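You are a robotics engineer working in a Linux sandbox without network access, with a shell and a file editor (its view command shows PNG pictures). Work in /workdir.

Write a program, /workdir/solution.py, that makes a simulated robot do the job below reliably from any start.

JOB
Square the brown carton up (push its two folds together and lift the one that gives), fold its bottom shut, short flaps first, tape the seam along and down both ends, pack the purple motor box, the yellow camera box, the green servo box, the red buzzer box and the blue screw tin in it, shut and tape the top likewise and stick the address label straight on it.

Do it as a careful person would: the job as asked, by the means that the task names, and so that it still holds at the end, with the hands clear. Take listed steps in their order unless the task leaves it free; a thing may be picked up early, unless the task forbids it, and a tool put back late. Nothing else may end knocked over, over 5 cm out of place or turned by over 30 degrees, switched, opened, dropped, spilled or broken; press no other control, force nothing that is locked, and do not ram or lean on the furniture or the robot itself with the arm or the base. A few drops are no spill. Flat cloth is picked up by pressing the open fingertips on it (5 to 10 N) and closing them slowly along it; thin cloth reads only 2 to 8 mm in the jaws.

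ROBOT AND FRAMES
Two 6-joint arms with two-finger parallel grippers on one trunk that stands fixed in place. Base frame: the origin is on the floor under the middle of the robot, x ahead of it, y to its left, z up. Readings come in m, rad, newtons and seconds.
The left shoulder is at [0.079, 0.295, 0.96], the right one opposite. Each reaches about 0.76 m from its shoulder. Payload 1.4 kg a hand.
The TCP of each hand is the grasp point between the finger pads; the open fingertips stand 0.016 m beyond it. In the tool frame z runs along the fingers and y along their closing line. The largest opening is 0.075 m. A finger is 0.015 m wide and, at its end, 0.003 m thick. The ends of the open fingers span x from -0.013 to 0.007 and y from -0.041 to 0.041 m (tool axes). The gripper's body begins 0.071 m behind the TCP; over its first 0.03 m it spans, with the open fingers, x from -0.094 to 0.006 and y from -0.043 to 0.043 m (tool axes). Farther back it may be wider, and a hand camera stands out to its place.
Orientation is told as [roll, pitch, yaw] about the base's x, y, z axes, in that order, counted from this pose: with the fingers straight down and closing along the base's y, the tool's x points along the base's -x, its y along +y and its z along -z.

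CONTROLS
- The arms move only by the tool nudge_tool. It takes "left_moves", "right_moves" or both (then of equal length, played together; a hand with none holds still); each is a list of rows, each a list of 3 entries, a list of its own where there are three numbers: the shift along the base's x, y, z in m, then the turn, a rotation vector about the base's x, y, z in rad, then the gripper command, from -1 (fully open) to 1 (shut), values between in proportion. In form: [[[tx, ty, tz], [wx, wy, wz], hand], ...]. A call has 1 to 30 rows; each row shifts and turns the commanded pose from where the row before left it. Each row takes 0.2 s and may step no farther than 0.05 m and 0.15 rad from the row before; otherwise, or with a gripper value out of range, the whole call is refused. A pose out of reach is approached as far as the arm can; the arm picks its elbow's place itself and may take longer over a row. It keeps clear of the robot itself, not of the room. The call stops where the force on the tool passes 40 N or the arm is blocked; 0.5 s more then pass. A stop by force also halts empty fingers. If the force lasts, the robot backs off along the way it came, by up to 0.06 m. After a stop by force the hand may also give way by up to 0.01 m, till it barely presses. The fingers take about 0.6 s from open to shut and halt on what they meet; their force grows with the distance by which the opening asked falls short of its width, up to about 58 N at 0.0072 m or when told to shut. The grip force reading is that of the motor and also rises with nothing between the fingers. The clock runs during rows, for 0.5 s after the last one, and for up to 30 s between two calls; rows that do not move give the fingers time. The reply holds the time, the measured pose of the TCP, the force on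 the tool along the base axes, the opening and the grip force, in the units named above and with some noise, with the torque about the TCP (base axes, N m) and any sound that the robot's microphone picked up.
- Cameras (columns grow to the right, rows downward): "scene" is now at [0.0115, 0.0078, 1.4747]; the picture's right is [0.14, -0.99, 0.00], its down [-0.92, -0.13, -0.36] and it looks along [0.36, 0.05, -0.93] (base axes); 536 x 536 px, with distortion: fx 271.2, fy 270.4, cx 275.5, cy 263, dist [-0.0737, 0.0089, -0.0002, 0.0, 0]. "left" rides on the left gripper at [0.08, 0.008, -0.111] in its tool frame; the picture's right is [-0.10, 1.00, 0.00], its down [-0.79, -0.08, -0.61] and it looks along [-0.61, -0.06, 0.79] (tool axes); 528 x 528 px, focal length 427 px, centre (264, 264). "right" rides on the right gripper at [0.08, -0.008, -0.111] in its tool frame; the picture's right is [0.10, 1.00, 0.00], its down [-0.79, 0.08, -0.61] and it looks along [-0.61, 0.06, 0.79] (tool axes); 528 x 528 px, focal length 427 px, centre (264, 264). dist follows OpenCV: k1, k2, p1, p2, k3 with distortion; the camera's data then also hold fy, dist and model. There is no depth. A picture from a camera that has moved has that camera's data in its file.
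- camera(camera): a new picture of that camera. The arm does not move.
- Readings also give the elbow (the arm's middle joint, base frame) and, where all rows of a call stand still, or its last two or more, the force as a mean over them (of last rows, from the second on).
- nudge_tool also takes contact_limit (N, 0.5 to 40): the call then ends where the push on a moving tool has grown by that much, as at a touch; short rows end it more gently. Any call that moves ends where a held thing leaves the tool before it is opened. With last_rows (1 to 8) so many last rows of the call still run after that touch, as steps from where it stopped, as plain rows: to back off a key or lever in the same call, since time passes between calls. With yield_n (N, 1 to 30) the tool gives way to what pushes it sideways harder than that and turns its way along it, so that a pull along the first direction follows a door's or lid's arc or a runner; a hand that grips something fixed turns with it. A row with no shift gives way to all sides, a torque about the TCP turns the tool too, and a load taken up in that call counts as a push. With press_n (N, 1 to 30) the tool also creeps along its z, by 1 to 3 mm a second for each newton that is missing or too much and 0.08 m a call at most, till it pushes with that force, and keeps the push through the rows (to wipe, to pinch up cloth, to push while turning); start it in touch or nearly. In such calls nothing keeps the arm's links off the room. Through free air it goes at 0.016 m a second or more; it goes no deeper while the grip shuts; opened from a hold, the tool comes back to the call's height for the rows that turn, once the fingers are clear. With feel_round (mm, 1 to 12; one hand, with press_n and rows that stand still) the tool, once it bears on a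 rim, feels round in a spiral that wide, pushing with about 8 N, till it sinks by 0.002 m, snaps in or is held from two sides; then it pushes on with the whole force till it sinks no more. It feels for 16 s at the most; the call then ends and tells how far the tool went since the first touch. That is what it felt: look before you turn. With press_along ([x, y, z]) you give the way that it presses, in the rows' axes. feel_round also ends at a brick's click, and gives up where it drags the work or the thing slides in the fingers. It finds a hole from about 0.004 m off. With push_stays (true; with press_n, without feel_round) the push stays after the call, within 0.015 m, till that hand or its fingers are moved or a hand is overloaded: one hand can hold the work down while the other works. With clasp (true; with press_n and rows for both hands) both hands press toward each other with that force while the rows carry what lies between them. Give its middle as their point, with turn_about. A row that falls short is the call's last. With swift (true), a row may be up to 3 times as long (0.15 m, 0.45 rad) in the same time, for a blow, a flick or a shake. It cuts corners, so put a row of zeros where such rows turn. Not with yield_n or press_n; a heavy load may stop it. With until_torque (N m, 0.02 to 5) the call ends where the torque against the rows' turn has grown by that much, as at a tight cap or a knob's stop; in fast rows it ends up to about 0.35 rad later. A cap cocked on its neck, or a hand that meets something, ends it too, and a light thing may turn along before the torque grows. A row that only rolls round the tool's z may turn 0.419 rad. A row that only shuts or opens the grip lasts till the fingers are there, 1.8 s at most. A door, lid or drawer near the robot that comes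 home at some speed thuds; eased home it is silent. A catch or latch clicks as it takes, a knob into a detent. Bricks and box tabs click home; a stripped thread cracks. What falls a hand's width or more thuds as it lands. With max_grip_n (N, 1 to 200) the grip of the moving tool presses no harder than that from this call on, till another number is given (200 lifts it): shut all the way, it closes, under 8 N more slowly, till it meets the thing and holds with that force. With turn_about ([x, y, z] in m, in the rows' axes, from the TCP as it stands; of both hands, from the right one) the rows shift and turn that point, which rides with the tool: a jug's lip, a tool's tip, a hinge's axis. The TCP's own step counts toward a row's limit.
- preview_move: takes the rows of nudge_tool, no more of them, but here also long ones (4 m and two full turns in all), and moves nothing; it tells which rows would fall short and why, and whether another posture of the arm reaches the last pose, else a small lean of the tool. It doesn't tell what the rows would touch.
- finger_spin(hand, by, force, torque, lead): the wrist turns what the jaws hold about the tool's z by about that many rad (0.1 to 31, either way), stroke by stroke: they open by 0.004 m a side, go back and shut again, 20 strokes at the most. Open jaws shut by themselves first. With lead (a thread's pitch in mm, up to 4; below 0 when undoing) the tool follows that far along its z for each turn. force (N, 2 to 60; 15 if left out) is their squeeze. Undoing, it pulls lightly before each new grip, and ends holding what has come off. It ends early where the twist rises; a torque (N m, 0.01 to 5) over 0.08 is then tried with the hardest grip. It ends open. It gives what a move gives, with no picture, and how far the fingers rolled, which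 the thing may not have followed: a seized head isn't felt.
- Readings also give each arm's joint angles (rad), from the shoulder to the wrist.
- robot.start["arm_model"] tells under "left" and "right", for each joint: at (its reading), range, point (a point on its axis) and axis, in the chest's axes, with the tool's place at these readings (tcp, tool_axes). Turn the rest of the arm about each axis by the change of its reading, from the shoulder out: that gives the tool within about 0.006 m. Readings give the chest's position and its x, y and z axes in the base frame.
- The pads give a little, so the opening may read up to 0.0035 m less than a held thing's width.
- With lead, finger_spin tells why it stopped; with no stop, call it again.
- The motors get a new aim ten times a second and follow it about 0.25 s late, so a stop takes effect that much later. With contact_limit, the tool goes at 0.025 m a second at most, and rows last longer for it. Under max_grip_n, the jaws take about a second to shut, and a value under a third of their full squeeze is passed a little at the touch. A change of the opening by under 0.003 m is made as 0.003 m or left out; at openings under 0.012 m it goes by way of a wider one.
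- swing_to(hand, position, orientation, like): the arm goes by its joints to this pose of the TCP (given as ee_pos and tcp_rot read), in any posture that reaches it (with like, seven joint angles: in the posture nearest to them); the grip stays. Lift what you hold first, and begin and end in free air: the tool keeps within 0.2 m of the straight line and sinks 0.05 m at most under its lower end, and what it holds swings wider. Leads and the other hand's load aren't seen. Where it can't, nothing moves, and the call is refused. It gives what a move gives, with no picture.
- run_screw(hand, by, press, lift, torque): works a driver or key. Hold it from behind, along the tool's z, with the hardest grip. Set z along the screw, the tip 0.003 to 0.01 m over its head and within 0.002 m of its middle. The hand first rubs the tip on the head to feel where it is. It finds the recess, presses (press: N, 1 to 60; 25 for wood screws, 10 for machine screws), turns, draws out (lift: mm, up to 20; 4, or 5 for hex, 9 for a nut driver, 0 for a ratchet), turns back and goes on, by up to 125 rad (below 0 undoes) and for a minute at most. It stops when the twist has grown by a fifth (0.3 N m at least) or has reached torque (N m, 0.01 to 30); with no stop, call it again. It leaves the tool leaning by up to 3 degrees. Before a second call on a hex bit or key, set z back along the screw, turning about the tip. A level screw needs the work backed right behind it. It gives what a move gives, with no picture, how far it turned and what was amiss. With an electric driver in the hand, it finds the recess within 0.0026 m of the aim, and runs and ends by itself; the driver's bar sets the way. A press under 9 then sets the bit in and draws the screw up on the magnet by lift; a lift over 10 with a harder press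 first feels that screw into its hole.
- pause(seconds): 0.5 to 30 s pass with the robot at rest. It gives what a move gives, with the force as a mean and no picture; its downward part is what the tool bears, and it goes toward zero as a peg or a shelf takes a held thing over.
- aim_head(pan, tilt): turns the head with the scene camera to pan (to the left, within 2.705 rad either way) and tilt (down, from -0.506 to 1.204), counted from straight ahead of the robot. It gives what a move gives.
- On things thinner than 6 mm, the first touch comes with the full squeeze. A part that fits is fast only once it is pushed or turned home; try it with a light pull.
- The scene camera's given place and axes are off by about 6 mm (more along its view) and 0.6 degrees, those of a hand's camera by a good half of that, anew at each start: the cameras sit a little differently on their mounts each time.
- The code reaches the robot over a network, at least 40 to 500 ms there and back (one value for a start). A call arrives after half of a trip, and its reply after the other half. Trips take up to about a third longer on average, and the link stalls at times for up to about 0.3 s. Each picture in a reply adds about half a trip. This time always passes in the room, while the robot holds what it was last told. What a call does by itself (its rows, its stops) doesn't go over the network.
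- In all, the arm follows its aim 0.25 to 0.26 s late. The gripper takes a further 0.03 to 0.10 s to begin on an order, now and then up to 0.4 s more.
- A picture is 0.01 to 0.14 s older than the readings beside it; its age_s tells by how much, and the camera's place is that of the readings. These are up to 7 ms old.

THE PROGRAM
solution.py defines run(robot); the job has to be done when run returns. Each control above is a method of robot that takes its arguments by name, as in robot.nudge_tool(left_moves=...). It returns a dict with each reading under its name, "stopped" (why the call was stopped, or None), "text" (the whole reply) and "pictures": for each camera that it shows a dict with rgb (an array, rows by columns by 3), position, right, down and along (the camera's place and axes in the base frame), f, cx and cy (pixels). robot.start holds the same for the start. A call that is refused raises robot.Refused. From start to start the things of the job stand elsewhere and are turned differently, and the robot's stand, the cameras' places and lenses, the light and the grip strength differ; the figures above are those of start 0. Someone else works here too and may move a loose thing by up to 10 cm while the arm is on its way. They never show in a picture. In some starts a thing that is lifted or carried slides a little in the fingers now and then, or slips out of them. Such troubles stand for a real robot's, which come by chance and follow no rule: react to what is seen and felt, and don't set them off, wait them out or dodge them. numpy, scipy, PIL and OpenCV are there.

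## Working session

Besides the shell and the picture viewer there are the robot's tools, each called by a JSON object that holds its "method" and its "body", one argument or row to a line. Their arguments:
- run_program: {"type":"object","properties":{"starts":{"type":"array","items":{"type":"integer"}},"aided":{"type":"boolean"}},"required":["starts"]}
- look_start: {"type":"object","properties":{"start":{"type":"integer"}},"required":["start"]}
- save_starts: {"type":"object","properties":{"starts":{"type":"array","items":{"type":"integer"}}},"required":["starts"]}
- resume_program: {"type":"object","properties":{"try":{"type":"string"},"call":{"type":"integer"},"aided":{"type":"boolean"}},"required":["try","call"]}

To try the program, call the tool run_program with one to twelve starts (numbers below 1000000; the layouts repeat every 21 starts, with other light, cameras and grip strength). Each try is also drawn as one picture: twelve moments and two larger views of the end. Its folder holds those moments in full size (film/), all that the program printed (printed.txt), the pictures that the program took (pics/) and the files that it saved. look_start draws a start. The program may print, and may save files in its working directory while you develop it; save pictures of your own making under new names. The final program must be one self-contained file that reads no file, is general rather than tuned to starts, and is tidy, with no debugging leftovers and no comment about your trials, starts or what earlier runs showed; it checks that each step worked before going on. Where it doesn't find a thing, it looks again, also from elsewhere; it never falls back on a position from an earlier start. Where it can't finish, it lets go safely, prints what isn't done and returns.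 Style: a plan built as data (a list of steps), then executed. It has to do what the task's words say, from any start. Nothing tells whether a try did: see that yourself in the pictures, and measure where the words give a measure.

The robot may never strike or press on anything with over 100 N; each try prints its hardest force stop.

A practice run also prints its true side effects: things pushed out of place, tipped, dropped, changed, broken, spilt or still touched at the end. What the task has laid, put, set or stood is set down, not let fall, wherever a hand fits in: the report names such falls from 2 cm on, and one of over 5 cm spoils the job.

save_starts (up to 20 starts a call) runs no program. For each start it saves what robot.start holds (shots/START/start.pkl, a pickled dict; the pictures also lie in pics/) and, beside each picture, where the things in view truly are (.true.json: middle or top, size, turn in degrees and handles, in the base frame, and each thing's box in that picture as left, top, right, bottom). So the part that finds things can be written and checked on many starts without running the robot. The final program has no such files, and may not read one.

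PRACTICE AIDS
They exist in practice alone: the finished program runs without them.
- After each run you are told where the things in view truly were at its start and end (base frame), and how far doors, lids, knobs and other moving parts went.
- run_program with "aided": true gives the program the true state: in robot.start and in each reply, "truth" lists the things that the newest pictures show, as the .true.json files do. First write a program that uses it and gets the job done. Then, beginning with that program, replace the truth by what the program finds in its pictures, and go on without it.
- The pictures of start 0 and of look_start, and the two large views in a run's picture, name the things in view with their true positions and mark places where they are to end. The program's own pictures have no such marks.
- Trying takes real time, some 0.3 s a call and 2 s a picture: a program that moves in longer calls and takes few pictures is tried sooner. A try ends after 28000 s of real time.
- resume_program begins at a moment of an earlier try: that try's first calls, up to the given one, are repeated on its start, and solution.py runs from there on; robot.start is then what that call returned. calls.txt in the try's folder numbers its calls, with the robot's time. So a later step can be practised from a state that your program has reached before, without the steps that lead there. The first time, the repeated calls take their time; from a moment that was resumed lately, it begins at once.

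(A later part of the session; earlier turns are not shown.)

```bash
cd /workdir && cat src/f_*.py src/g_*.py
```

```text
# ---------------------------------------------------------------------------------------------------------------------
# Finding the things, and calibrating arms and cameras against them
# ---------------------------------------------------------------------------------------------------------------------

BENCH, BOARD, CARTON, GUN, FEEDER = 'table', 'board', 'brown carton', 'tape gun', 'label feeder'
BODY = [Box(vec(0, 0, 0.79), np.eye(3), vec(0.165, 0.42, 0.108)), Box(vec(0, 0, 1.2), np.eye(3), vec(0.06, 0.05, 0.4))]
GOOD_MATCH = 0.3


class World:
    """What is known of the things that stand on the table."""

    def __init__(self, things=()):
        self.things = dict(things)

    def __getitem__(self, name):
        return self.things[name]

    def having(self, changes):
        return World({name: thing for name, thing in {**self.things, **changes}.items() if thing})

    def boxes(self, *left_out):
        boxes = [box for name, thing in self.things.items() if name not in left_out for box in thing.boxes()]
        return BODY + boxes + ([self[BENCH].neighbour()] if BENCH in self.things else [])

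    def screens(self, *left_out):
        """The solids that may hide something."""
        return [solid._replace(colour=None) for name, thing in self.things.items()
                if name not in left_out + (BENCH,) for solid in thing.solids()]

    def refine(self, name, thing, pictures, scale=1.0):
        """Fits the place of a thing that is about where it is thought to be."""
        screens = self.screens(name)
        result = fit(lambda place: (thing.changed(place=place).solids() + screens, pictures),
                     thing.place, thing.doubt * scale)
        return thing.changed(place=result.values), result

    def patches(self, name, thing, picture):
        """Middle and direction of the patches on the table that have a thing's colour and about its area."""
        step, z = 0.004, TABLE + thing.height + thing.mark[2]
        points = np.stack(np.broadcast_arrays(*np.ogrid[0.18:1.1:step, -0.66:0.66:step], z), -1)
        mask = sample(picture.likeness(thing.colour) * picture.clear, picture.project(points)) > 0.45
        if BENCH in self.things:
            mask &= self[BENCH].room(points) > (0.004 if thing.colour == 'card' else -0.015)
        for solid in self.screens(name, CARTON):
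            mask[mask] = np.isinf(entry(solid.corners, picture.p, points[mask] - picture.p))
        mask = cv2.morphologyEx(mask.astype(np.uint8), cv2.MORPH_CLOSE, np.ones((3, 3)))
        mask = cv2.morphologyEx(mask, cv2.MORPH_OPEN, np.ones((3, 3)))
        _, labels, stats, _ = cv2.connectedComponentsWithStats(mask)
        misfit = np.abs(np.log(stats[1:, cv2.CC_STAT_AREA] * step ** 2 / thing.area))
        for index in np.argsort(misfit)[:min(3, (misfit < 1.5).sum())]:
            middle, (a, b), angle = cv2.minAreaRect((points[labels == index + 1][:, :2] * 1000).astype(np.float32))
            yield vec(*middle, 0) / 1000, angle + 90 * (b > a)

    def search(self, name, thing, pictures):
        """Tries a thing on all patches of its colour. Returns it at the best place, or None."""
        best, score = None, 0.7 * GOOD_MATCH
        for picture in pictures:
            for middle, long_side in self.patches(name, thing, picture):
                for yaw in thing.yaws(long_side):
                    place = np.r_[(middle - yawed(yaw) @ thing.mark)[:2], yaw]
                    found, result = self.refine(name, thing.changed(place=place), pictures, 1.5)
                    merit = result.match * min(1, result.seen + 0.4) * found.credit(picture)
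                    if merit > score:
                        best, score = found, merit
        return best and self.refine(name, best, pictures, 0.5)[0]

    def survey(self, pictures):
        """Looks for all that has not been found yet. Returns the names still missing."""
        wanted = {BENCH: Bench(), BOARD: Board(), CARTON: Carton(), GUN: Gun(), FEEDER: Feeder()}
        wanted.update({name: Item(name) for name in (PURPLE, YELLOW, GREEN, TIN, RED)})
        for name, thing in wanted.items():
            if name not in self.things and (found := self.search(name, thing, pictures)):
                self.things[name] = found
        return [name for name in wanted if name not in self.things]


def calibrate(rig, world, pictures):
    """Fits the errors of head and arms, the places of the things and the joints' play in each picture (the first one
    is the head's) to the outlines: coarsely arm by arm, then picture by picture, and at last all together."""
    names = [name for name in world.things if name not in (BENCH, BOARD)]
    parts = [(np.zeros(6), vec(6, 6, 9, 10, 10, 10) / 1000)] + [(Arm.USUAL_ERRORS, Arm.ERROR_SPREAD)] * 2
    parts += [(np.zeros(6), np.full(6, 0.002))] * len(pictures[1:])
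    parts += [(world[name].place, vec(0.02, 0.02, 10)) for name in names]
    expected, spread = (np.concatenate(column) for column in zip(*parts))
    slots = np.split(np.arange(len(expected)), np.cumsum([len(part[0]) for part in parts]))
    plays, places, values = slots[2:2 + len(pictures)], slots[2 + len(pictures):], expected.copy()

    @functools.lru_cache(64)
    def solids(name, *place):
        return world[name].changed(place=vec(*place)).solids()

    def stage(values, shown):
        rig.head_mount = values[slots[0]]
        for arm, slot in zip(rig.arms.values(), slots[1:]):
            arm.set_errors(values[slot])
        return ([solid for name, slot in zip(names, places) for solid in solids(name, *values[slot])],
                [rig.placed(pictures[i], values[plays[i]]) for i in shown])

    def fit_some(slot, shown, widths, *rounds):
        def partial(some):
            values[slot] = some
            return stage(values, shown)
        result = fit(partial, values[slot], widths, *rounds)
        values[slot] = result.values
        return result.match

    for hand, slot in zip(rig.arms, slots[1:]):
        shown, coarse = [i for i, picture in enumerate(pictures) if picture.name == hand], [0, 1, 2, 4, *range(6, 12)]
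        fit_some(slot[coarse], shown, 1.2 * spread[slot[coarse]] + 0.005, (1, 0.4, 0.2), (3,))
    matches = [fit_some(plays[i], [i], np.full(6, 0.02), (1, 0.4), (3, 2)) for i in range(1, len(pictures))]
    shown = [0] + [i + 1 for i, match in enumerate(matches) if match > GOOD_MATCH]
    result = fit(lambda values: stage(values, shown), expected, spread * 0.5, (), (3, 2, 1.2), values)
    stage(result.values, shown)
    for name, slot in zip(names, places):
        world[name].place = result.values[slot]
    for hand in SIDE:
        rig.renew_aim(hand)
    return result.match, min(sum(pictures[i].name == hand for i in shown) for hand in SIDE)


# ---------------------------------------------------------------------------------------------------------------------
# The work cell: choosing poses, travelling and looking
# ---------------------------------------------------------------------------------------------------------------------

Choice = namedtuple('Choice', 'score hand index way blockers swept')
NO_LOAD = np.zeros((0, 4))
HEAD_TILT = 1.0
PARKED = {hand: (vec(0.33, 0.42 * side, 1.05), about(Y, -25) @ DOWN) for hand, side in SIDE.items()}


class InTheWay(Trouble):
    """Some of the things to be packed stand where a move needs room."""

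    def __init__(self, names, swept):
        super().__init__('no room because of the ' + ' and the '.join(names))
        self.names, self.swept = names, swept


class Moved(Trouble):
    """A thing is no longer where the move was planned for."""


def best_of(*choices):
    """The best of some choices, provided that it is possible and nothing stands in its way."""
    best = max(choices, key=lambda choice: choice.score)
    require(best.way, 'no pose of the hand has the reach and the room')
    if best.blockers:
        raise InTheWay(best.blockers, best.swept)
    return best


class Cell:
    def __init__(self, robot):
        self.rig, self.world = Rig(robot), World()
        self.load = dict.fromkeys(SIDE, NO_LOAD)        # balls of what each hand carries, in its tool frame
        self.padding = 0.025                            # added to the hands until the arms are calibrated
        self.held = {}                                  # the thing to be packed that a hand carries
        self.grip = self.gun_home = self.gun_rest = None
        self.outcomes = []                              # the states that the carton may have got into
        self.lost = set()                               # things that are not where they were last seen
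        self.stuck = set()                              # things that could not be set aside

    @property
    def carton(self):
        return self.world[CARTON]

    def expect(self, name, **changes):
        self.world.things[name] = self.world[name].changed(**changes)
        if 'place' in changes:
            self.stuck.clear()

    def hand(self, hand, width=None):
        fingers = hand_balls(self.rig.width[hand] if width is None else width)
        return np.vstack([fingers, self.load[hand]]) + vec(0, 0, 0, self.padding)

    def arm_balls(self, hand):
        return self.rig.arms[hand].balls(self.rig.joints(hand), self.hand(hand))

    def items(self, *left_out):
        """The things that can be set aside."""
        return [name for name in self.world.things if name in SIZES and name not in (*left_out, *self.stuck)]

    def choose(self, hand, poses, width, cost=0.0, skip=(), extra=(), other=None, room=0.012, load=NO_LOAD):
        """Picks from poses (options by waypoints) the option with the most reach and room and the least cost.
        skip names things that may be touched; extra boxes and the other arm's balls may not."""
        arm, items, balls = self.rig.arms[hand], self.items(*skip), np.vstack([self.hand(hand, width), load])
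        p, R = poses[0], np.broadcast_to(poses[1], poses[0].shape + (3,))
        q = arm.joints(p, R)
        margin = arm.margin(q).min(1)
        hope = np.where(margin > 0.03, np.minimum(margin, 0.25) - np.ravel(cost), -np.inf)
        boxes = [self.world[name].boxes()[0] for name in items] + self.world.boxes(*skip, *items) + list(extra)
        score, index, order = -np.inf, None, np.argsort(-hope)
        for some in np.split(order, range(30, len(order), 30)):
            if not len(some := some[hope[some] > score]):
                break
            gaps = arm.gaps(q[some], balls, boxes, other).min(1)
            blocked = gaps[:, :len(items)] < 0.003
            tightest = np.minimum(np.where(blocked, 1, gaps[:, :len(items)]).min(1, initial=room),
                                  gaps[:, len(items):].min(1))
            scores = np.where(tightest > 0.001, hope[some] - 0.3 * (1 - tightest / room) - blocked.sum(1), -np.inf)
            if scores.max() > score:
                score, index, blockers = scores.max(), some[scores.argmax()], blocked[scores.argmax()]
        if index is None:
            return Choice(score, hand, None, [], [], None)
        return Choice(score, hand, index, list(zip(p[index], R[index])), list(itertools.compress(items, blockers)),
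                      joined(arm.balls(q[index], balls)))

    def need_room(self, needed, wanted=None):
        """Makes sure that no thing to be packed stands within the needed balls nor, if it can be helped, the wanted."""
        def within(balls, names):
            return [name for name in names if name in self.world.things
                    and box_gaps(*balls, self.world[name].boxes()).min() < 0]

        require(not within(needed, self.stuck), 'there is no room')
        both = joined(needed, wanted or needed)
        if names := within(both, self.items()):
            raise InTheWay(names, both)

    def way_to(self, hand, pose, width):
        """Waypoints that lead a hand to a pose through free air."""
        rig, arm = self.rig, self.rig.arms[hand]
        width = rig.width[hand] if width is None else width
        start, goal = arm.joints(*rig.aim[hand]), arm.joints(*pose[:2])
        require(arm.margin(goal) > 0, 'a pose is out of reach')
        path = arm.route(start if arm.margin(start) > -0.2 else rig.joints(hand), goal,
                         self.hand(hand, max(width, rig.width[hand])), self.world.boxes(), self.arm_balls(OTHER[hand]))
        return [pose + (width,) for pose in arm.poses_along(path, 0.025 if len(self.load[hand]) else 0.038)]

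    def travel(self, hand, pose, width=None):
        self.rig.go({hand: self.way_to(hand, pose, width)}, step=0.04, hold=1)

    def travel_both(self, poses, widths=(None, None)):
        """Moves the hands together where they keep apart that way, else one after the other."""
        ways = {hand: self.way_to(hand, pose, width) for (hand, pose), width in zip(poses.items(), widths)}
        rows, balls = np.arange(max(map(len, ways.values()))), []
        for hand, way in ways.items():
            arm, (p, R, _) = self.rig.arms[hand], map(np.array, zip(*way))
            balls += arm.balls(arm.joints(p, R)[np.minimum(rows, len(way) - 1)], self.hand(hand, OPEN))
        apart = ball_gap(*balls)
        if apart.min() > min(0.07, apart[0] - 0.005, apart[-1] - 0.005) > 0.02:
            self.rig.go(ways, step=0.04, hold=1)
        else:
            for (hand, pose), width in zip(poses.items(), widths):
                self.travel(hand, pose, width)

    def park(self, *hands):
        """Takes hands out of the way and out of the head's view."""
        poses = {hand: PARKED[hand] for hand in hands or SIDE if not self.parked(hand)}
        if len(poses) == 2:
            self.travel_both(poses)
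        elif poses:
            self.travel(*poses.popitem())

    def parked(self, hand):
        return norm(self.rig.aim[hand][0] - PARKED[hand][0]) < 0.03

    def pictures(self, *cameras):
        pictures = [self.rig.picture(camera) for camera in cameras]
        for picture, hand in itertools.product(pictures, SIDE):
            p, R = self.rig.pose(hand)
            for ball in self.load[hand]:
                picture.hide((p + R @ ball[:3])[None], ball[3:] + 0.005)
        return pictures

    def view(self, hand, target, direction, distance):
        """A picture of a point from the hand's camera, taken from about a direction and distance."""
        rng, (spot, axes), arm = np.random.default_rng(0), self.rig.eye[hand], self.rig.arms[hand]
        along = unit(unit(direction) + rng.normal(0, 0.3, (3000, 3)) * rng.random((3000, 1)))
        far = distance * np.exp(rng.normal(0, 0.12, 3000))
        R = tool(along, rng.normal(size=(3000, 3))) @ about(X, -12) @ axes.T
        p, R = at(target - times(far, along), R, spot)
        cost = (np.arccos(np.minimum(along @ unit(direction), 1)) + np.abs(np.log(far / distance))
                + 0.4 * np.nan_to_num(norm((arm.joints(p, R) - self.rig.joints(hand)) * JOINT_LEVER)))
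        choice = self.choose(hand, (p[:, None], R[:, None]), None, cost, other=self.arm_balls(OTHER[hand]), room=0.05)
        require(choice.way and not choice.blockers, 'the hand finds no place to look from')
        self.travel(hand, choice.way[0])
        return self.pictures(hand)[0]

    def other_views(self):
        """Pictures of the table from ever other places."""
        self.park()
        yield self.pictures('scene')
        for pan in (0.3, -0.3):
            self.rig.call('aim_head', pan=pan, tilt=HEAD_TILT + 0.1)
            pictures = self.pictures('scene')
            self.rig.call('aim_head', pan=0, tilt=HEAD_TILT)
            yield pictures
        for y, hand in itertools.product((0.27, 0.08), SIDE):
            picture = self.view(hand, vec(0.5, y * SIDE[hand], TABLE), leaning(X, 15), 0.36)
            self.park(hand)
            yield [picture]

    def search(self, name, pictures):
        if found := self.world.search(name, self.world[name], pictures):
            self.world.things[name] = found
            self.lost.discard(name)

    def look(self, *names):
        """Looks at the table afresh. The named things are searched for until they are found."""
        self.park()
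        pictures = self.pictures('scene')
        if self.outcomes:
            states = [self.world.refine(CARTON, state, pictures, 3)[0] for state in self.outcomes]
            self.world.things[CARTON] = max(states, key=lambda state: agreement(state.solids(), pictures[0]))
            self.outcomes = []
        for name in [name for name in self.world.things if name not in (BENCH, BOARD)]:
            thing, result = self.world.refine(name, self.world[name], pictures)
            if result.seen > 0.35 and result.match > GOOD_MATCH:
                self.world.things[name] = thing
                self.lost.discard(name)
            elif result.seen > 0.35 or name in self.lost:
                self.lost.add(name)
                self.search(name, pictures)
        views = self.other_views()
        while lost := sorted(self.lost & set(names)):
            require(pictures := next(views, None), f'the {lost[0]} is nowhere to be seen')
            for name in lost:
                self.search(name, pictures)
        self.park()

    def confirm(self, name, way, *cameras):
        """A last look before the hand closes in. Returns the waypoints, shifted along with the thing."""
        before, pictures = self.world[name], self.pictures(*cameras)
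        after, result = self.world.refine(name, before, pictures)
        if result.seen < 0.25:
            return way
        if result.match < GOOD_MATCH:
            self.lost.add(name)
            self.search(name, pictures)
            raise Moved(f'the {name} is not where it was')
        if getattr(before, 'round', False):
            after.place[2] = before.place[2]
        self.world.things[name] = after
        if norm(after.place[:2] - before.place[:2]) > 0.012:
            raise Moved(f'the {name} has been shifted')
        (p0, R0), (p1, R1) = before.pose(), after.pose()
        return [(p1 + R1 @ R0.T @ (pose[0] - p0), R1 @ R0.T @ pose[1]) + tuple(pose[2:]) for pose in way]

    def approach_carton(self, ways, widths, *cameras):
        """Brings both hands to their first waypoints and has a last look. Returns the corrected waypoints."""
        self.travel_both({hand: way[0] for hand, way in ways.items()}, widths)
        both = iter(self.confirm(CARTON, sum(ways.values(), []), 'scene', *cameras))
        return {hand: [next(both) for _ in way] for hand, way in ways.items()}

    def measure_carton(self, pictures, place=1.0, skew=0.0, flaps=0.0):
        """Fits the carton's place, skew and upper flaps, each within some doubt. Returns how well it matches."""
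        carton, screens = self.carton, self.world.screens(CARTON)
        expected = np.r_[carton.place, carton.skew, carton.flaps[1]]
        spread = np.r_[carton.doubt * place, skew, np.broadcast_to(flaps, 4)]

        def shaped(some):
            values = expected.copy()
            values[spread > 0] = some
            return carton.changed(place=values[:3], skew=values[3], flaps=np.array([carton.flaps[0], values[4:]]))

        result = fit(lambda some: (shaped(some).solids() + screens, pictures), expected[spread > 0],
                     spread[spread > 0], (1, 0.5, 0.25))
        if result.match > GOOD_MATCH:
            self.world.things[CARTON] = shaped(result.values)
        return result.match

    def see_carton(self, place=2.0, skew=0.0, flaps=0.0):
        """Parks the arms and measures the carton, which has to be in about the expected state."""
        self.park()
        pictures = self.pictures('scene')
        if self.measure_carton(pictures, place, skew, flaps) <= GOOD_MATCH:
            self.look(CARTON)
            require(self.measure_carton(pictures, place, skew, flaps) > GOOD_MATCH, 'the carton is not as expected')
        return pictures[0]

    def flap_pair(self):
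        """The indices of the flaps to the left and right."""
        return [self.carton.side(Y * SIDE[hand])[0] for hand in SIDE]

    def see_flap_pair(self):
        """Measures the carton and returns the angles of the flaps to its left and right, whatever they are."""
        picture = self.see_carton(skew=3, flaps=4)
        for side in self.flap_pair():
            angles = np.arange(-60, 141, 6)
            merits = [agreement(self.carton.with_flap(side, angle).solids(), picture) for angle in angles]
            self.carton.flaps[1, side] = angles[np.argmax(merits - np.abs(angles - self.carton.flaps[1, side]) / 15)]
        self.measure_carton([picture], 0.5, 2, 4)
        return self.carton.flaps[1, self.flap_pair()]

    def expect_flap_pair(self, angle):
        self.carton.flaps[1, self.flap_pair()] = angle


def calibration_poses(cell, hand, count):
    """Postures, as different as can be, in which the hand's camera sees much of the things."""
    rng, arm, (spot, axes) = np.random.default_rng(0), cell.rig.arms[hand], cell.rig.eye[hand]
    marks = [thing.pose()[0] for name, thing in cell.world.things.items() if name not in (BENCH, BOARD, CARTON)] * 2
    marks = np.array(marks + [plate.centre for plate in cell.carton.boxes()[6:]])
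    p = rng.uniform((0.26, -0.12, 0.87), (0.56, 0.42, 1.02), (30000, 3)) * vec(1, SIDE[hand], 1)
    R = tool(level(rng.normal(0, 0.6, p.shape), -1), rng.normal(size=p.shape))
    rays = marks - (p + R @ spot)[:, None]
    x, y, depth = np.moveaxis(rays @ (R @ axes), 2, 0)
    in_view = (np.abs(x) < 0.55 * depth) & (y > -0.55 * depth) & (y < np.where(np.abs(x) < 0.18 * depth, 0.2, -0.15) * depth)
    shown = (in_view & (depth < 0.5) & (unit(rays)[..., 2] < -0.45)).sum(1)
    q = arm.joints(p, R)
    good = np.flatnonzero((arm.margin(q) > 0.15) & (shown >= 5))
    good = good[arm.gaps(q[good], cell.hand(hand, OPEN), cell.world.boxes()).min(1) > 0.035]
    picks = [good[shown[good].argmax()]]
    while len(picks) < count:
        novelty = norm((q[good, None] - q[picks]) * vec(1, 1, 1, 1, 1, 0.6)).min(1)
        picks.append(good[np.argmax(novelty * np.sqrt(np.minimum(shown[good], 10)))])
    now = cell.rig.joints(hand)
    while picks:
        picks.sort(key=lambda i: -norm((q[i] - now) * JOINT_LEVER))
        now = q[picks.pop()]
        yield arm.pose(now)


def get_ready(cell):
    """Finds all things and calibrates the robot against them."""
    rig = cell.rig
    rig.call('aim_head', pan=0, tilt=HEAD_TILT)
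    cell.world = World()
    for pictures in cell.other_views():
        if not (missing := cell.world.survey(pictures)):
            break
    require(not missing, 'not found: ' + ', '.join(missing))
    pictures = cell.pictures('scene')
    for hand in SIDE:
        for pose in calibration_poses(cell, hand, 9):
            cell.travel(hand, pose, OPEN)
            pictures += cell.pictures(hand)
        cell.park(hand)
    match, count = calibrate(rig, cell.world, pictures)
    require(match > GOOD_MATCH and count >= 6, 'the pictures of the hands do not agree')
    cell.padding = 0.0
    for name in (BENCH, BOARD):
        cell.world.things[name] = cell.world.refine(name, cell.world[name], pictures[:1])[0]
```

```bash
cd /workdir && cat src/h_*.py
```

```text
# ---------------------------------------------------------------------------------------------------------------------
# Squaring the carton up and standing it on end
# ---------------------------------------------------------------------------------------------------------------------

OVERFOLD = 133                                          # the folds spring back from here to square
FLAT = 6                                                # up to this skew the carton counts as flat
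PINCH = 0.057                                           # how far from its hinge a flap is pinched


def lying_frame(carton):
    """The middle of the wall on the table, the way to the fold that stays down, and the way to the bottom flaps."""
    p, R = Thing.pose(carton)
    return level(p, TABLE), R[:, 0], R[:, 1]


def lean_limit(cell):
    """How far the lying carton can be folded over before it meets something."""
    boxes, (middle, along, _) = cell.world.boxes(CARTON, BENCH, BOARD), lying_frame(cell.carton)
    for skew in range(80, OVERFOLD + 3, 3):
        centres, radii = cell.carton.changed(skew=skew).balls(0.01)
        overhang = (centres - middle) @ along > LENGTH / 2 + 0.005
        if overhang.any() and box_gaps(centres[overhang], radii[overhang], boxes).min() < 0:
            return skew - 5
    return OVERFOLD


def plan_hold(cell, swing, last):
    """Waypoints for the left fingertips: over the table, before the lower flap, at the upper layer's edge, down on
    the lower flap, and away. While the carton is flat, that flap juts out by a narrow ledge only."""
    (middle, along, near), skew = lying_frame(cell.carton), cell.carton.skew
    roomy = int(skew > 30)
    pitch, aside, turn = options((32, 36, 40, 28) + (46, 52) * roomy, (-0.015,) + (0.02, 0.05) * roomy, (1, -1))
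    inside = np.minimum((0.12 * tan(min(skew, 45)) - 0.004) * tan(pitch - 12), 0.008)
    out = vec(0.133, 0.131, 0.119, 0.113, 0.136) - inside * vec(0, 0, 1, 1, 0) + 0.008 * sin(swing)
    up = vec(0.03, 0.0068, 0.0068, 0.0025, 0.04) + inside * vec(0, 0.6, 0.5, 0, 0)
    R = yawed(-swing) @ tool(leaning(-near, pitch), times(turn, along))
    poses = at(middle + times(aside, along) + times(out, near) + times(up, Z), R, TIP)
    swept = [plate for angle in np.linspace(60, last, 6) for plate in cell.carton.changed(skew=angle).boxes()[3:]]
    return cell.choose('left', poses, 0, 0.005 * (np.abs(pitch - 32) + swing) + aside, (CARTON, BENCH), swept)


def plan_lift(cell, angles, hold):
    """Waypoints for the right fingertips: over the table, beside the fold that gives, and along its arc."""
    (middle, along, near), arm = lying_frame(cell.carton), cell.rig.arms['left']
    lean, pitch, aside, turn = options((30, 38, 45), range(0, 50, 12), (-0.015, 0, 0.015, 0.03), (1, -1))
    a = np.r_[angles[0], angles[0], angles]
    reach = np.r_[0.166, 0.162, np.interp(angles, (0, 20, 100, OVERFOLD), (0.14, 0.136, 0.136, 0.13))]
    points = (middle - along * LENGTH / 2 + times(aside, near) - times(reach * cos(a), along)
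              + times(0.003 + reach * sin(a) + 0.012 * (np.arange(len(a)) == 0), Z))
    lean = np.minimum(lean + a, np.interp(a, (110, OVERFOLD), (45, 34)))
    R = tool(leaning(along, lean) - times(tan(pitch), near), times(turn, near))
    cost = 0.004 * pitch - 0.006 * lean[:, 2:3] - 2 * aside
    return cell.choose('right', at(points, R, TIP), 0, cost, (CARTON, BENCH),
                       other=arm.balls(arm.joints(*hold.way[3]), hand_balls(0)))


def plan_opening(cell):
    """The angles to lift the fold through and the choices for both hands; None if the carton has to be moved first."""
    skew, limit = cell.carton.skew, lean_limit(cell)
    for last in [OVERFOLD] * (limit == OVERFOLD) + [min(limit, 105)] * int(skew < 30):
        holds = [hold for swing in (0, 20, 40) if (hold := plan_hold(cell, swing, last)).way]
        angles = np.linspace(max(skew - 25, 0), last, 2 + int((last - skew) / 11))
        pairs = [(hold, lift) for hold in holds if (lift := plan_lift(cell, angles, hold)).way]
        if pairs:
            return angles, *map(best_of, max(pairs, key=lambda pair: pair[0].score + pair[1].score))
    return None


def hold_flap_down(cell, before, edge, down):
    """Slides the left fingertips in over the lower flap and presses on it. The height at which they come to rest
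    tells whether they have landed on the upper layer or on the table instead."""
    rig, servo, near, rise = cell.rig, Servo(cell.rig), lying_frame(cell.carton)[2], 0.0
    for attempt in range(3):
        if attempt:
            rig.go({'left': shifted(edge, servo.lead['left'] + 0.003 * Z)}, step=0.008)
        for u in (0, 0, 0.4, 0.7, 1):
            servo.go({'left': shifted(before, (edge[0] - before[0]) * u + rise * Z)})
        pose = shifted(down, servo.lead['left'])
        rig.go({'left': pose}, step=0.002, hold=1)
        rig.go({'left': rig.arms['left'].pressing(pose, 9 * Z + near)}, step=0.003, hold=2)
        error = rig.place_of('left')[2] - TABLE - CARD
        if abs(error) < 0.0027 or cell.carton.skew > 3 * FLAT:
            break
        rise -= 0.0015 * np.sign(error)


def lift_fold(cell, angles, hold, lift):
    """The left hand holds the lower flap down while the right one pushes the fold that gives up and over."""
    rig, first = cell.rig, cell.carton.skew
    ways = cell.approach_carton({'right': [shifted(lift.way[0], 0.03 * Z)] + lift.way, 'left': hold.way}, (0, 0), 'left')
    held, (_, over, beside, *arc) = ways['left'], ways['right']
    servo, done = Servo(rig, 0.015), 0
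    hold_flap_down(cell, *held[1:4])
    try:
        servo.follow('right', [over, shifted(beside, -0.002 * Z)], 0.008)
        for done, (angle, pose) in enumerate(zip(angles, arc)):
            if angle < 65:
                rig.go({'right': shifted(pose, servo.lead['right'] - 0.002 * Z * (angle == 0))}, step=0.008)
            else:
                servo.go({'right': pose}, step=0.012)
            if first < FLAT and done == 3:
                cell.expect(CARTON, skew=angle)
                if cell.measure_carton(cell.pictures('scene', 'left'), 1, 7) < GOOD_MATCH or cell.carton.skew < 15:
                    return cell.expect(CARTON, skew=first)
        rig.call('pause', seconds=12)
        cell.expect(CARTON, skew=np.interp(angles[-1], (100, OVERFOLD), (50, 90)))
    finally:
        back = [pose for angle, pose in zip(angles[:done + 1], arc) if angle > cell.carton.skew - 28][::-1] or [over]
        rig.move({'right': back + [shifted(back[-1], -0.06 * back[-1][1][:, 2])]}, 0.02)
        rig.move({'left': [held[2], held[1], held[4]]}, 0.015)


def detour(change):
    """How much a change of place (x, y, yaw) amounts to."""
    return norm(change[..., :2]) + 0.003 * np.abs(wrap(change[..., 2]))


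def slide_flat_carton(cell):
    """Presses the open fingertips on the flat carton and slides it as near to its best place as there is room."""
    carton, rig, goal = cell.carton, cell.rig, work_spot(cell, OPENING_SPOT) + 0.07 * Y
    fixed = cell.world.boxes(CARTON, BENCH, *cell.items())
    least = np.minimum(box_gaps(*carton.balls(0.005), fixed) - 0.002, 0.005)
    shifts = grid(np.arange(-0.06, 0.061, 0.02), np.arange(-0.1, 0.101, 0.02), range(-40, 41, 10)).T
    x, facing, pitch = options(np.arange(-0.13, 0, 0.03), range(0, 360, 30), (0, 15, 30))
    for shift in shifts[np.argsort(detour(shifts))]:
        require(detour(shift) < detour(carton.place - goal) - 0.015, 'the carton cannot be slid to a better place')
        course = np.linspace(carton.place, carton.place + wrap(goal + shift - carton.place), 7)
        sweep = joined(*(carton.changed(place=place).balls(0.005) for place in course))
        rim = carton.changed(place=course[-1] + 0.04 * level(heading(course[-1, 2]))).balls(0.005)
        if (box_gaps(*joined(sweep, rim), fixed) > least).all():
            places = course[np.r_[0, 0, :7, 6]]
            A, heights = yawed(places[:, 2]), 0.007 + np.r_[0.04, 0.008, np.zeros(7), 0.04]
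            poses = at(level(places, TABLE) + apply(A, times(x, X)) + times(heights, Z),
                       A @ tool(leaning(heading(facing), pitch), -heading(facing)), CORNER)
            choices = [cell.choose(hand, poses, OPEN, 0.004 * pitch + np.abs(x + 0.07), (CARTON, BENCH)) for hand in SIDE]
            if any(choice.way for choice in choices):
                break
    cell.need_room(sweep, carton.changed(place=course[-1]).surroundings(0.015))
    choice, servo = best_of(*choices), Servo(rig, 0.03)
    cell.travel(choice.hand, choice.way[0], OPEN)
    _, close, *along, away_pose = cell.confirm(CARTON, choice.way, 'scene')
    servo.follow(choice.hand, [close, along[0]])
    for pose in along + along[-1:]:
        servo.press({choice.hand: [pose]}, {choice.hand: 8 * Z}, CORNER, turn=0.06)
    cell.expect(CARTON, place=course[-1])
    rig.go({choice.hand: away_pose}, step=0.01)


def pushed(place, skew, spots, normals, travels):
    """Where a lying carton gets when spots on its rim (in its own frame) are pushed inwards."""
    centre = -X * WIDTH / 2 * cos(skew)
    turn = np.degrees(np.cross(spots - centre, normals)[..., 2] * travels / 0.1 ** 2)
    shift = times(travels * np.sinc(turn / 360), apply(yawed(turn / 2), normals)) + centre - yawed(turn) @ centre
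    return place + apply(yawed(place[..., 2]), shift) + times(turn, Z)


def push_carton(cell):
    """Pushes the half open carton by its rim, at table height, to where it is nearer to its best place."""
    carton, world = cell.carton, cell.world
    goal = work_spot(cell, OPENING_SPOT) + 0.07 * Y * (carton.skew < 30)
    marks = np.arange(-0.1, 0.101, 0.02)
    rim = [(vec(LENGTH / 2 + 0.002, y, 0), -X) for y in marks]
    rim += [(vec(x, side * (LONG_HINGE + FLAP - 0.001), 0), -side * Y) for x in marks for side in (1, -1)]
    spots, normals = (np.array(part)[:, None] for part in zip(*rim))
    travels = np.arange(0, 0.125, 0.012) * np.minimum(1, 0.07 / np.abs(np.cross(spots, normals)[..., 2] + 1e-9))
    places = pushed(carton.place, carton.skew, spots, normals, travels)
    then = pushed(places[:, :, None, None], carton.skew, spots, normals, travels)
    cost = 0.6 * detour(places - goal) + 0.4 * detour(then - goal).min((2, 3))
    body = carton.changed(place=np.zeros(3)).balls(0.005)[0][::3]
    bodies = level(places)[:, :, None] + body @ np.swapaxes(yawed(places[..., 2]), -1, -2)
    tips = level(places, TABLE + 0.001) + apply(yawed(places[..., 2]), spots - 0.003 * normals)
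    cost += 9 * np.maximum.accumulate((world[BENCH].room(tips) < 0.002) | (world[BENCH].room(bodies.mean(2)) < 0.07), 1)
    for name in set(world.things) - {BENCH, CARTON}:
        gap = box_gaps(bodies, 0.005, world[name].boxes()).min(-1)
        bumps = np.maximum.accumulate(gap < np.minimum(gap[:, :1] - 0.001, 0.004), 1)
        cost += bumps * (0.03 if name in cell.items() else 9)
    lean, pitch, turn = options((0, 8, 16, 24), range(-45, 46, 15), (1, -1))
    for index in np.argsort(cost[:, 1:], axis=None)[:80]:
        i, count = index // (len(travels[0]) - 1), index % (len(travels[0]) - 1) + 2
        require(cost[i, count - 1] < cost[i, 0], 'the carton cannot be pushed to a better place')
        stops, along = np.r_[0, 0, :count, count - 1, count - 1], np.cross(Z, normals[i, 0])
        R = yawed(places[i, stops, 2])
        back, up = np.r_[0.011, 0.009, [0] * count, 0.012, 0.014], np.r_[0.035, [0] * (count + 2), 0.035]
        p, R = at(tips[i, stops] - times(back, R @ normals[i, 0]) + times(up + 0.008 * np.abs(sin(pitch)), Z),
                  R @ tool(leaning(normals[i, 0], lean) + times(tan(pitch), along), times(turn, along)), TIP)
        fingers = hand_balls(0)
        fouls = box_gaps(p[:, 1, None] + fingers[:, :3] @ np.swapaxes(R[:, 1], 1, 2), fingers[:, 3], carton.boxes())
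        penalty = 0.004 * (np.abs(pitch) + np.abs(lean - 8)) + np.where(fouls.min(1) > 0.003, 0, np.inf)[:, None]
        choices = [cell.choose(hand, (p, R), 0, penalty, (CARTON, BENCH), [world[BENCH].part(-0.008 * Z, Bench.half)])
                   for hand in SIDE]
        if any(choice.way for choice in choices):
            break
    cell.need_room(joined(*(carton.changed(place=place).balls(0.008) for place in places[i, :count])),
                   carton.changed(place=places[i, count - 1]).surroundings(0.025))
    choice, servo = best_of(*choices), Servo(cell.rig)
    cell.travel(choice.hand, choice.way[0], 0)
    servo.follow(choice.hand, cell.confirm(CARTON, choice.way, 'scene'), 0.012)
    cell.expect(CARTON, place=places[i, count - 1])


def square_up(cell):
    cell.look(CARTON)
    for attempt in range(12):
        cell.see_carton(skew=8)
        if cell.carton.skew > 86 - attempt / 2:
            return
        if plan := plan_opening(cell):
            lift_fold(cell, *plan)
        elif cell.carton.skew < FLAT:
            slide_flat_carton(cell)
        else:
            push_carton(cell)
    raise Trouble('the carton does not stay square')


def tip_over(cell):
    """Pinches the upper bottom flap, draws the carton near on its far edge and tips it over that edge."""
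    carton, rig = cell.carton, cell.rig
    middle, along, near = lying_frame(carton)
    standing = carton.changed(lying=False)
    goal = work_spot(cell, SHORT_FLAP_SPOT)
    tilt = vec(0, 0, 0, 20, 22, 28, 36, 46, 57, 68, 75, 82, 90, 90)
    drawn = vec(0, 0, 0, 0, 0.5, 0.85, 1, 1, 1, 1, 1, 1, 1, 1)
    first, turn, aside, yaw, nearer = options((65, 58), (1, -1), (-0.04, 0, 0.04), (75, 90, 105), (0, 0.03))
    pitch = np.minimum(first, vec(65, 65, 65, 60, 58, 52, 46, 38, 30, 28, 28, 28, 28, 28))
    yaws = carton.place[2] + wrap(yaw - carton.place[2]) * drawn
    edge = middle - near * (LONG_HINGE + FLAP)
    pivot = level(goal, TABLE) - heading(yaw - 90) * HALF[1] - times(nearer, X)
    A, B = yawed(yaws - 90), about(Y, tilt)
    hinge = edge + (pivot - edge) * drawn[:, None] + apply(A @ B, vec(-0.164, 0, 0.155) + times(aside, Y))
    R = A @ tool(leaning(X, pitch), times(turn, Y))
    p = hinge - PINCH * np.where(tilt[:, None] > 70, apply(A @ B, X), R[..., 2])
    p[:, :2] -= times(0.72 * PINCH * cos(pitch[:, :2]), Z)
    p[:, 0] -= 0.05 * R[:, 0, :, 2]
    p[:, -1] += 0.06 * Z
    cost = (0.004 * (np.abs(yaw - 90) + np.abs(yaw - carton.place[2])) + 2 * np.abs(aside) + 0.01 * (65 - first) + nearer
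            + 9 * (cell.world[BENCH].room(pivot) < 0.025 + 0.11 * np.abs(sin(yaw - 90))))
    choice = best_of(*(cell.choose(hand, (p, R), 0.05, cost, (CARTON,)) for hand in SIDE))
    hand, yaw = choice.hand, yaw[choice.index, 0]
    standing.place = level(pivot[choice.index, 0] + heading(yaw - 90) * HALF[1], yaw)
    edges = np.linspace(edge, pivot[choice.index, 0], 8)[:, None] + np.linspace(-0.11, 0.11, 9)[:, None] * along
    cell.need_room(joined(standing.balls(0.01), (edges + 0.01 * Z, 0.012)), standing.surroundings(0.03))
    cell.travel(hand, choice.way[0], 0.05)
    way = cell.confirm(CARTON, choice.way[:4], 'scene') + choice.way[4:]
    servo = Servo(rig)
    servo.follow(hand, way[:2])
    way = [shifted(pose, servo.lead[hand]) for pose in way]
    rig.go({hand: [way[1] + (0.03,), shifted(way[1], (way[2][0] - way[1][0]) / 2) + (0.015,), way[2] + (0,)]},
           hold=4, max_grip_n=200)
    if rig.opening(hand) < 0.001:
        rig.move({hand: [way[2] + (0.05,)] * 3 + [way[1], way[0]]}, 0.015)
        raise Trouble('the fingers missed the flap')
    cell.outcomes = [standing, carton]
    rig.go({hand: way[3:10]}, step=0.015, turn=0.06)
    rig.jaws(hand, 0.03)
    rig.go({hand: way[10:]}, step=0.01)


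def stand_up(cell):
    for attempt in range(4):
        cell.look(CARTON)
        if not cell.carton.lying:
            return cell.see_carton(3, 5, 6)
        require(attempt < 3, 'the carton does not stay on end')
        tip_over(cell)
```

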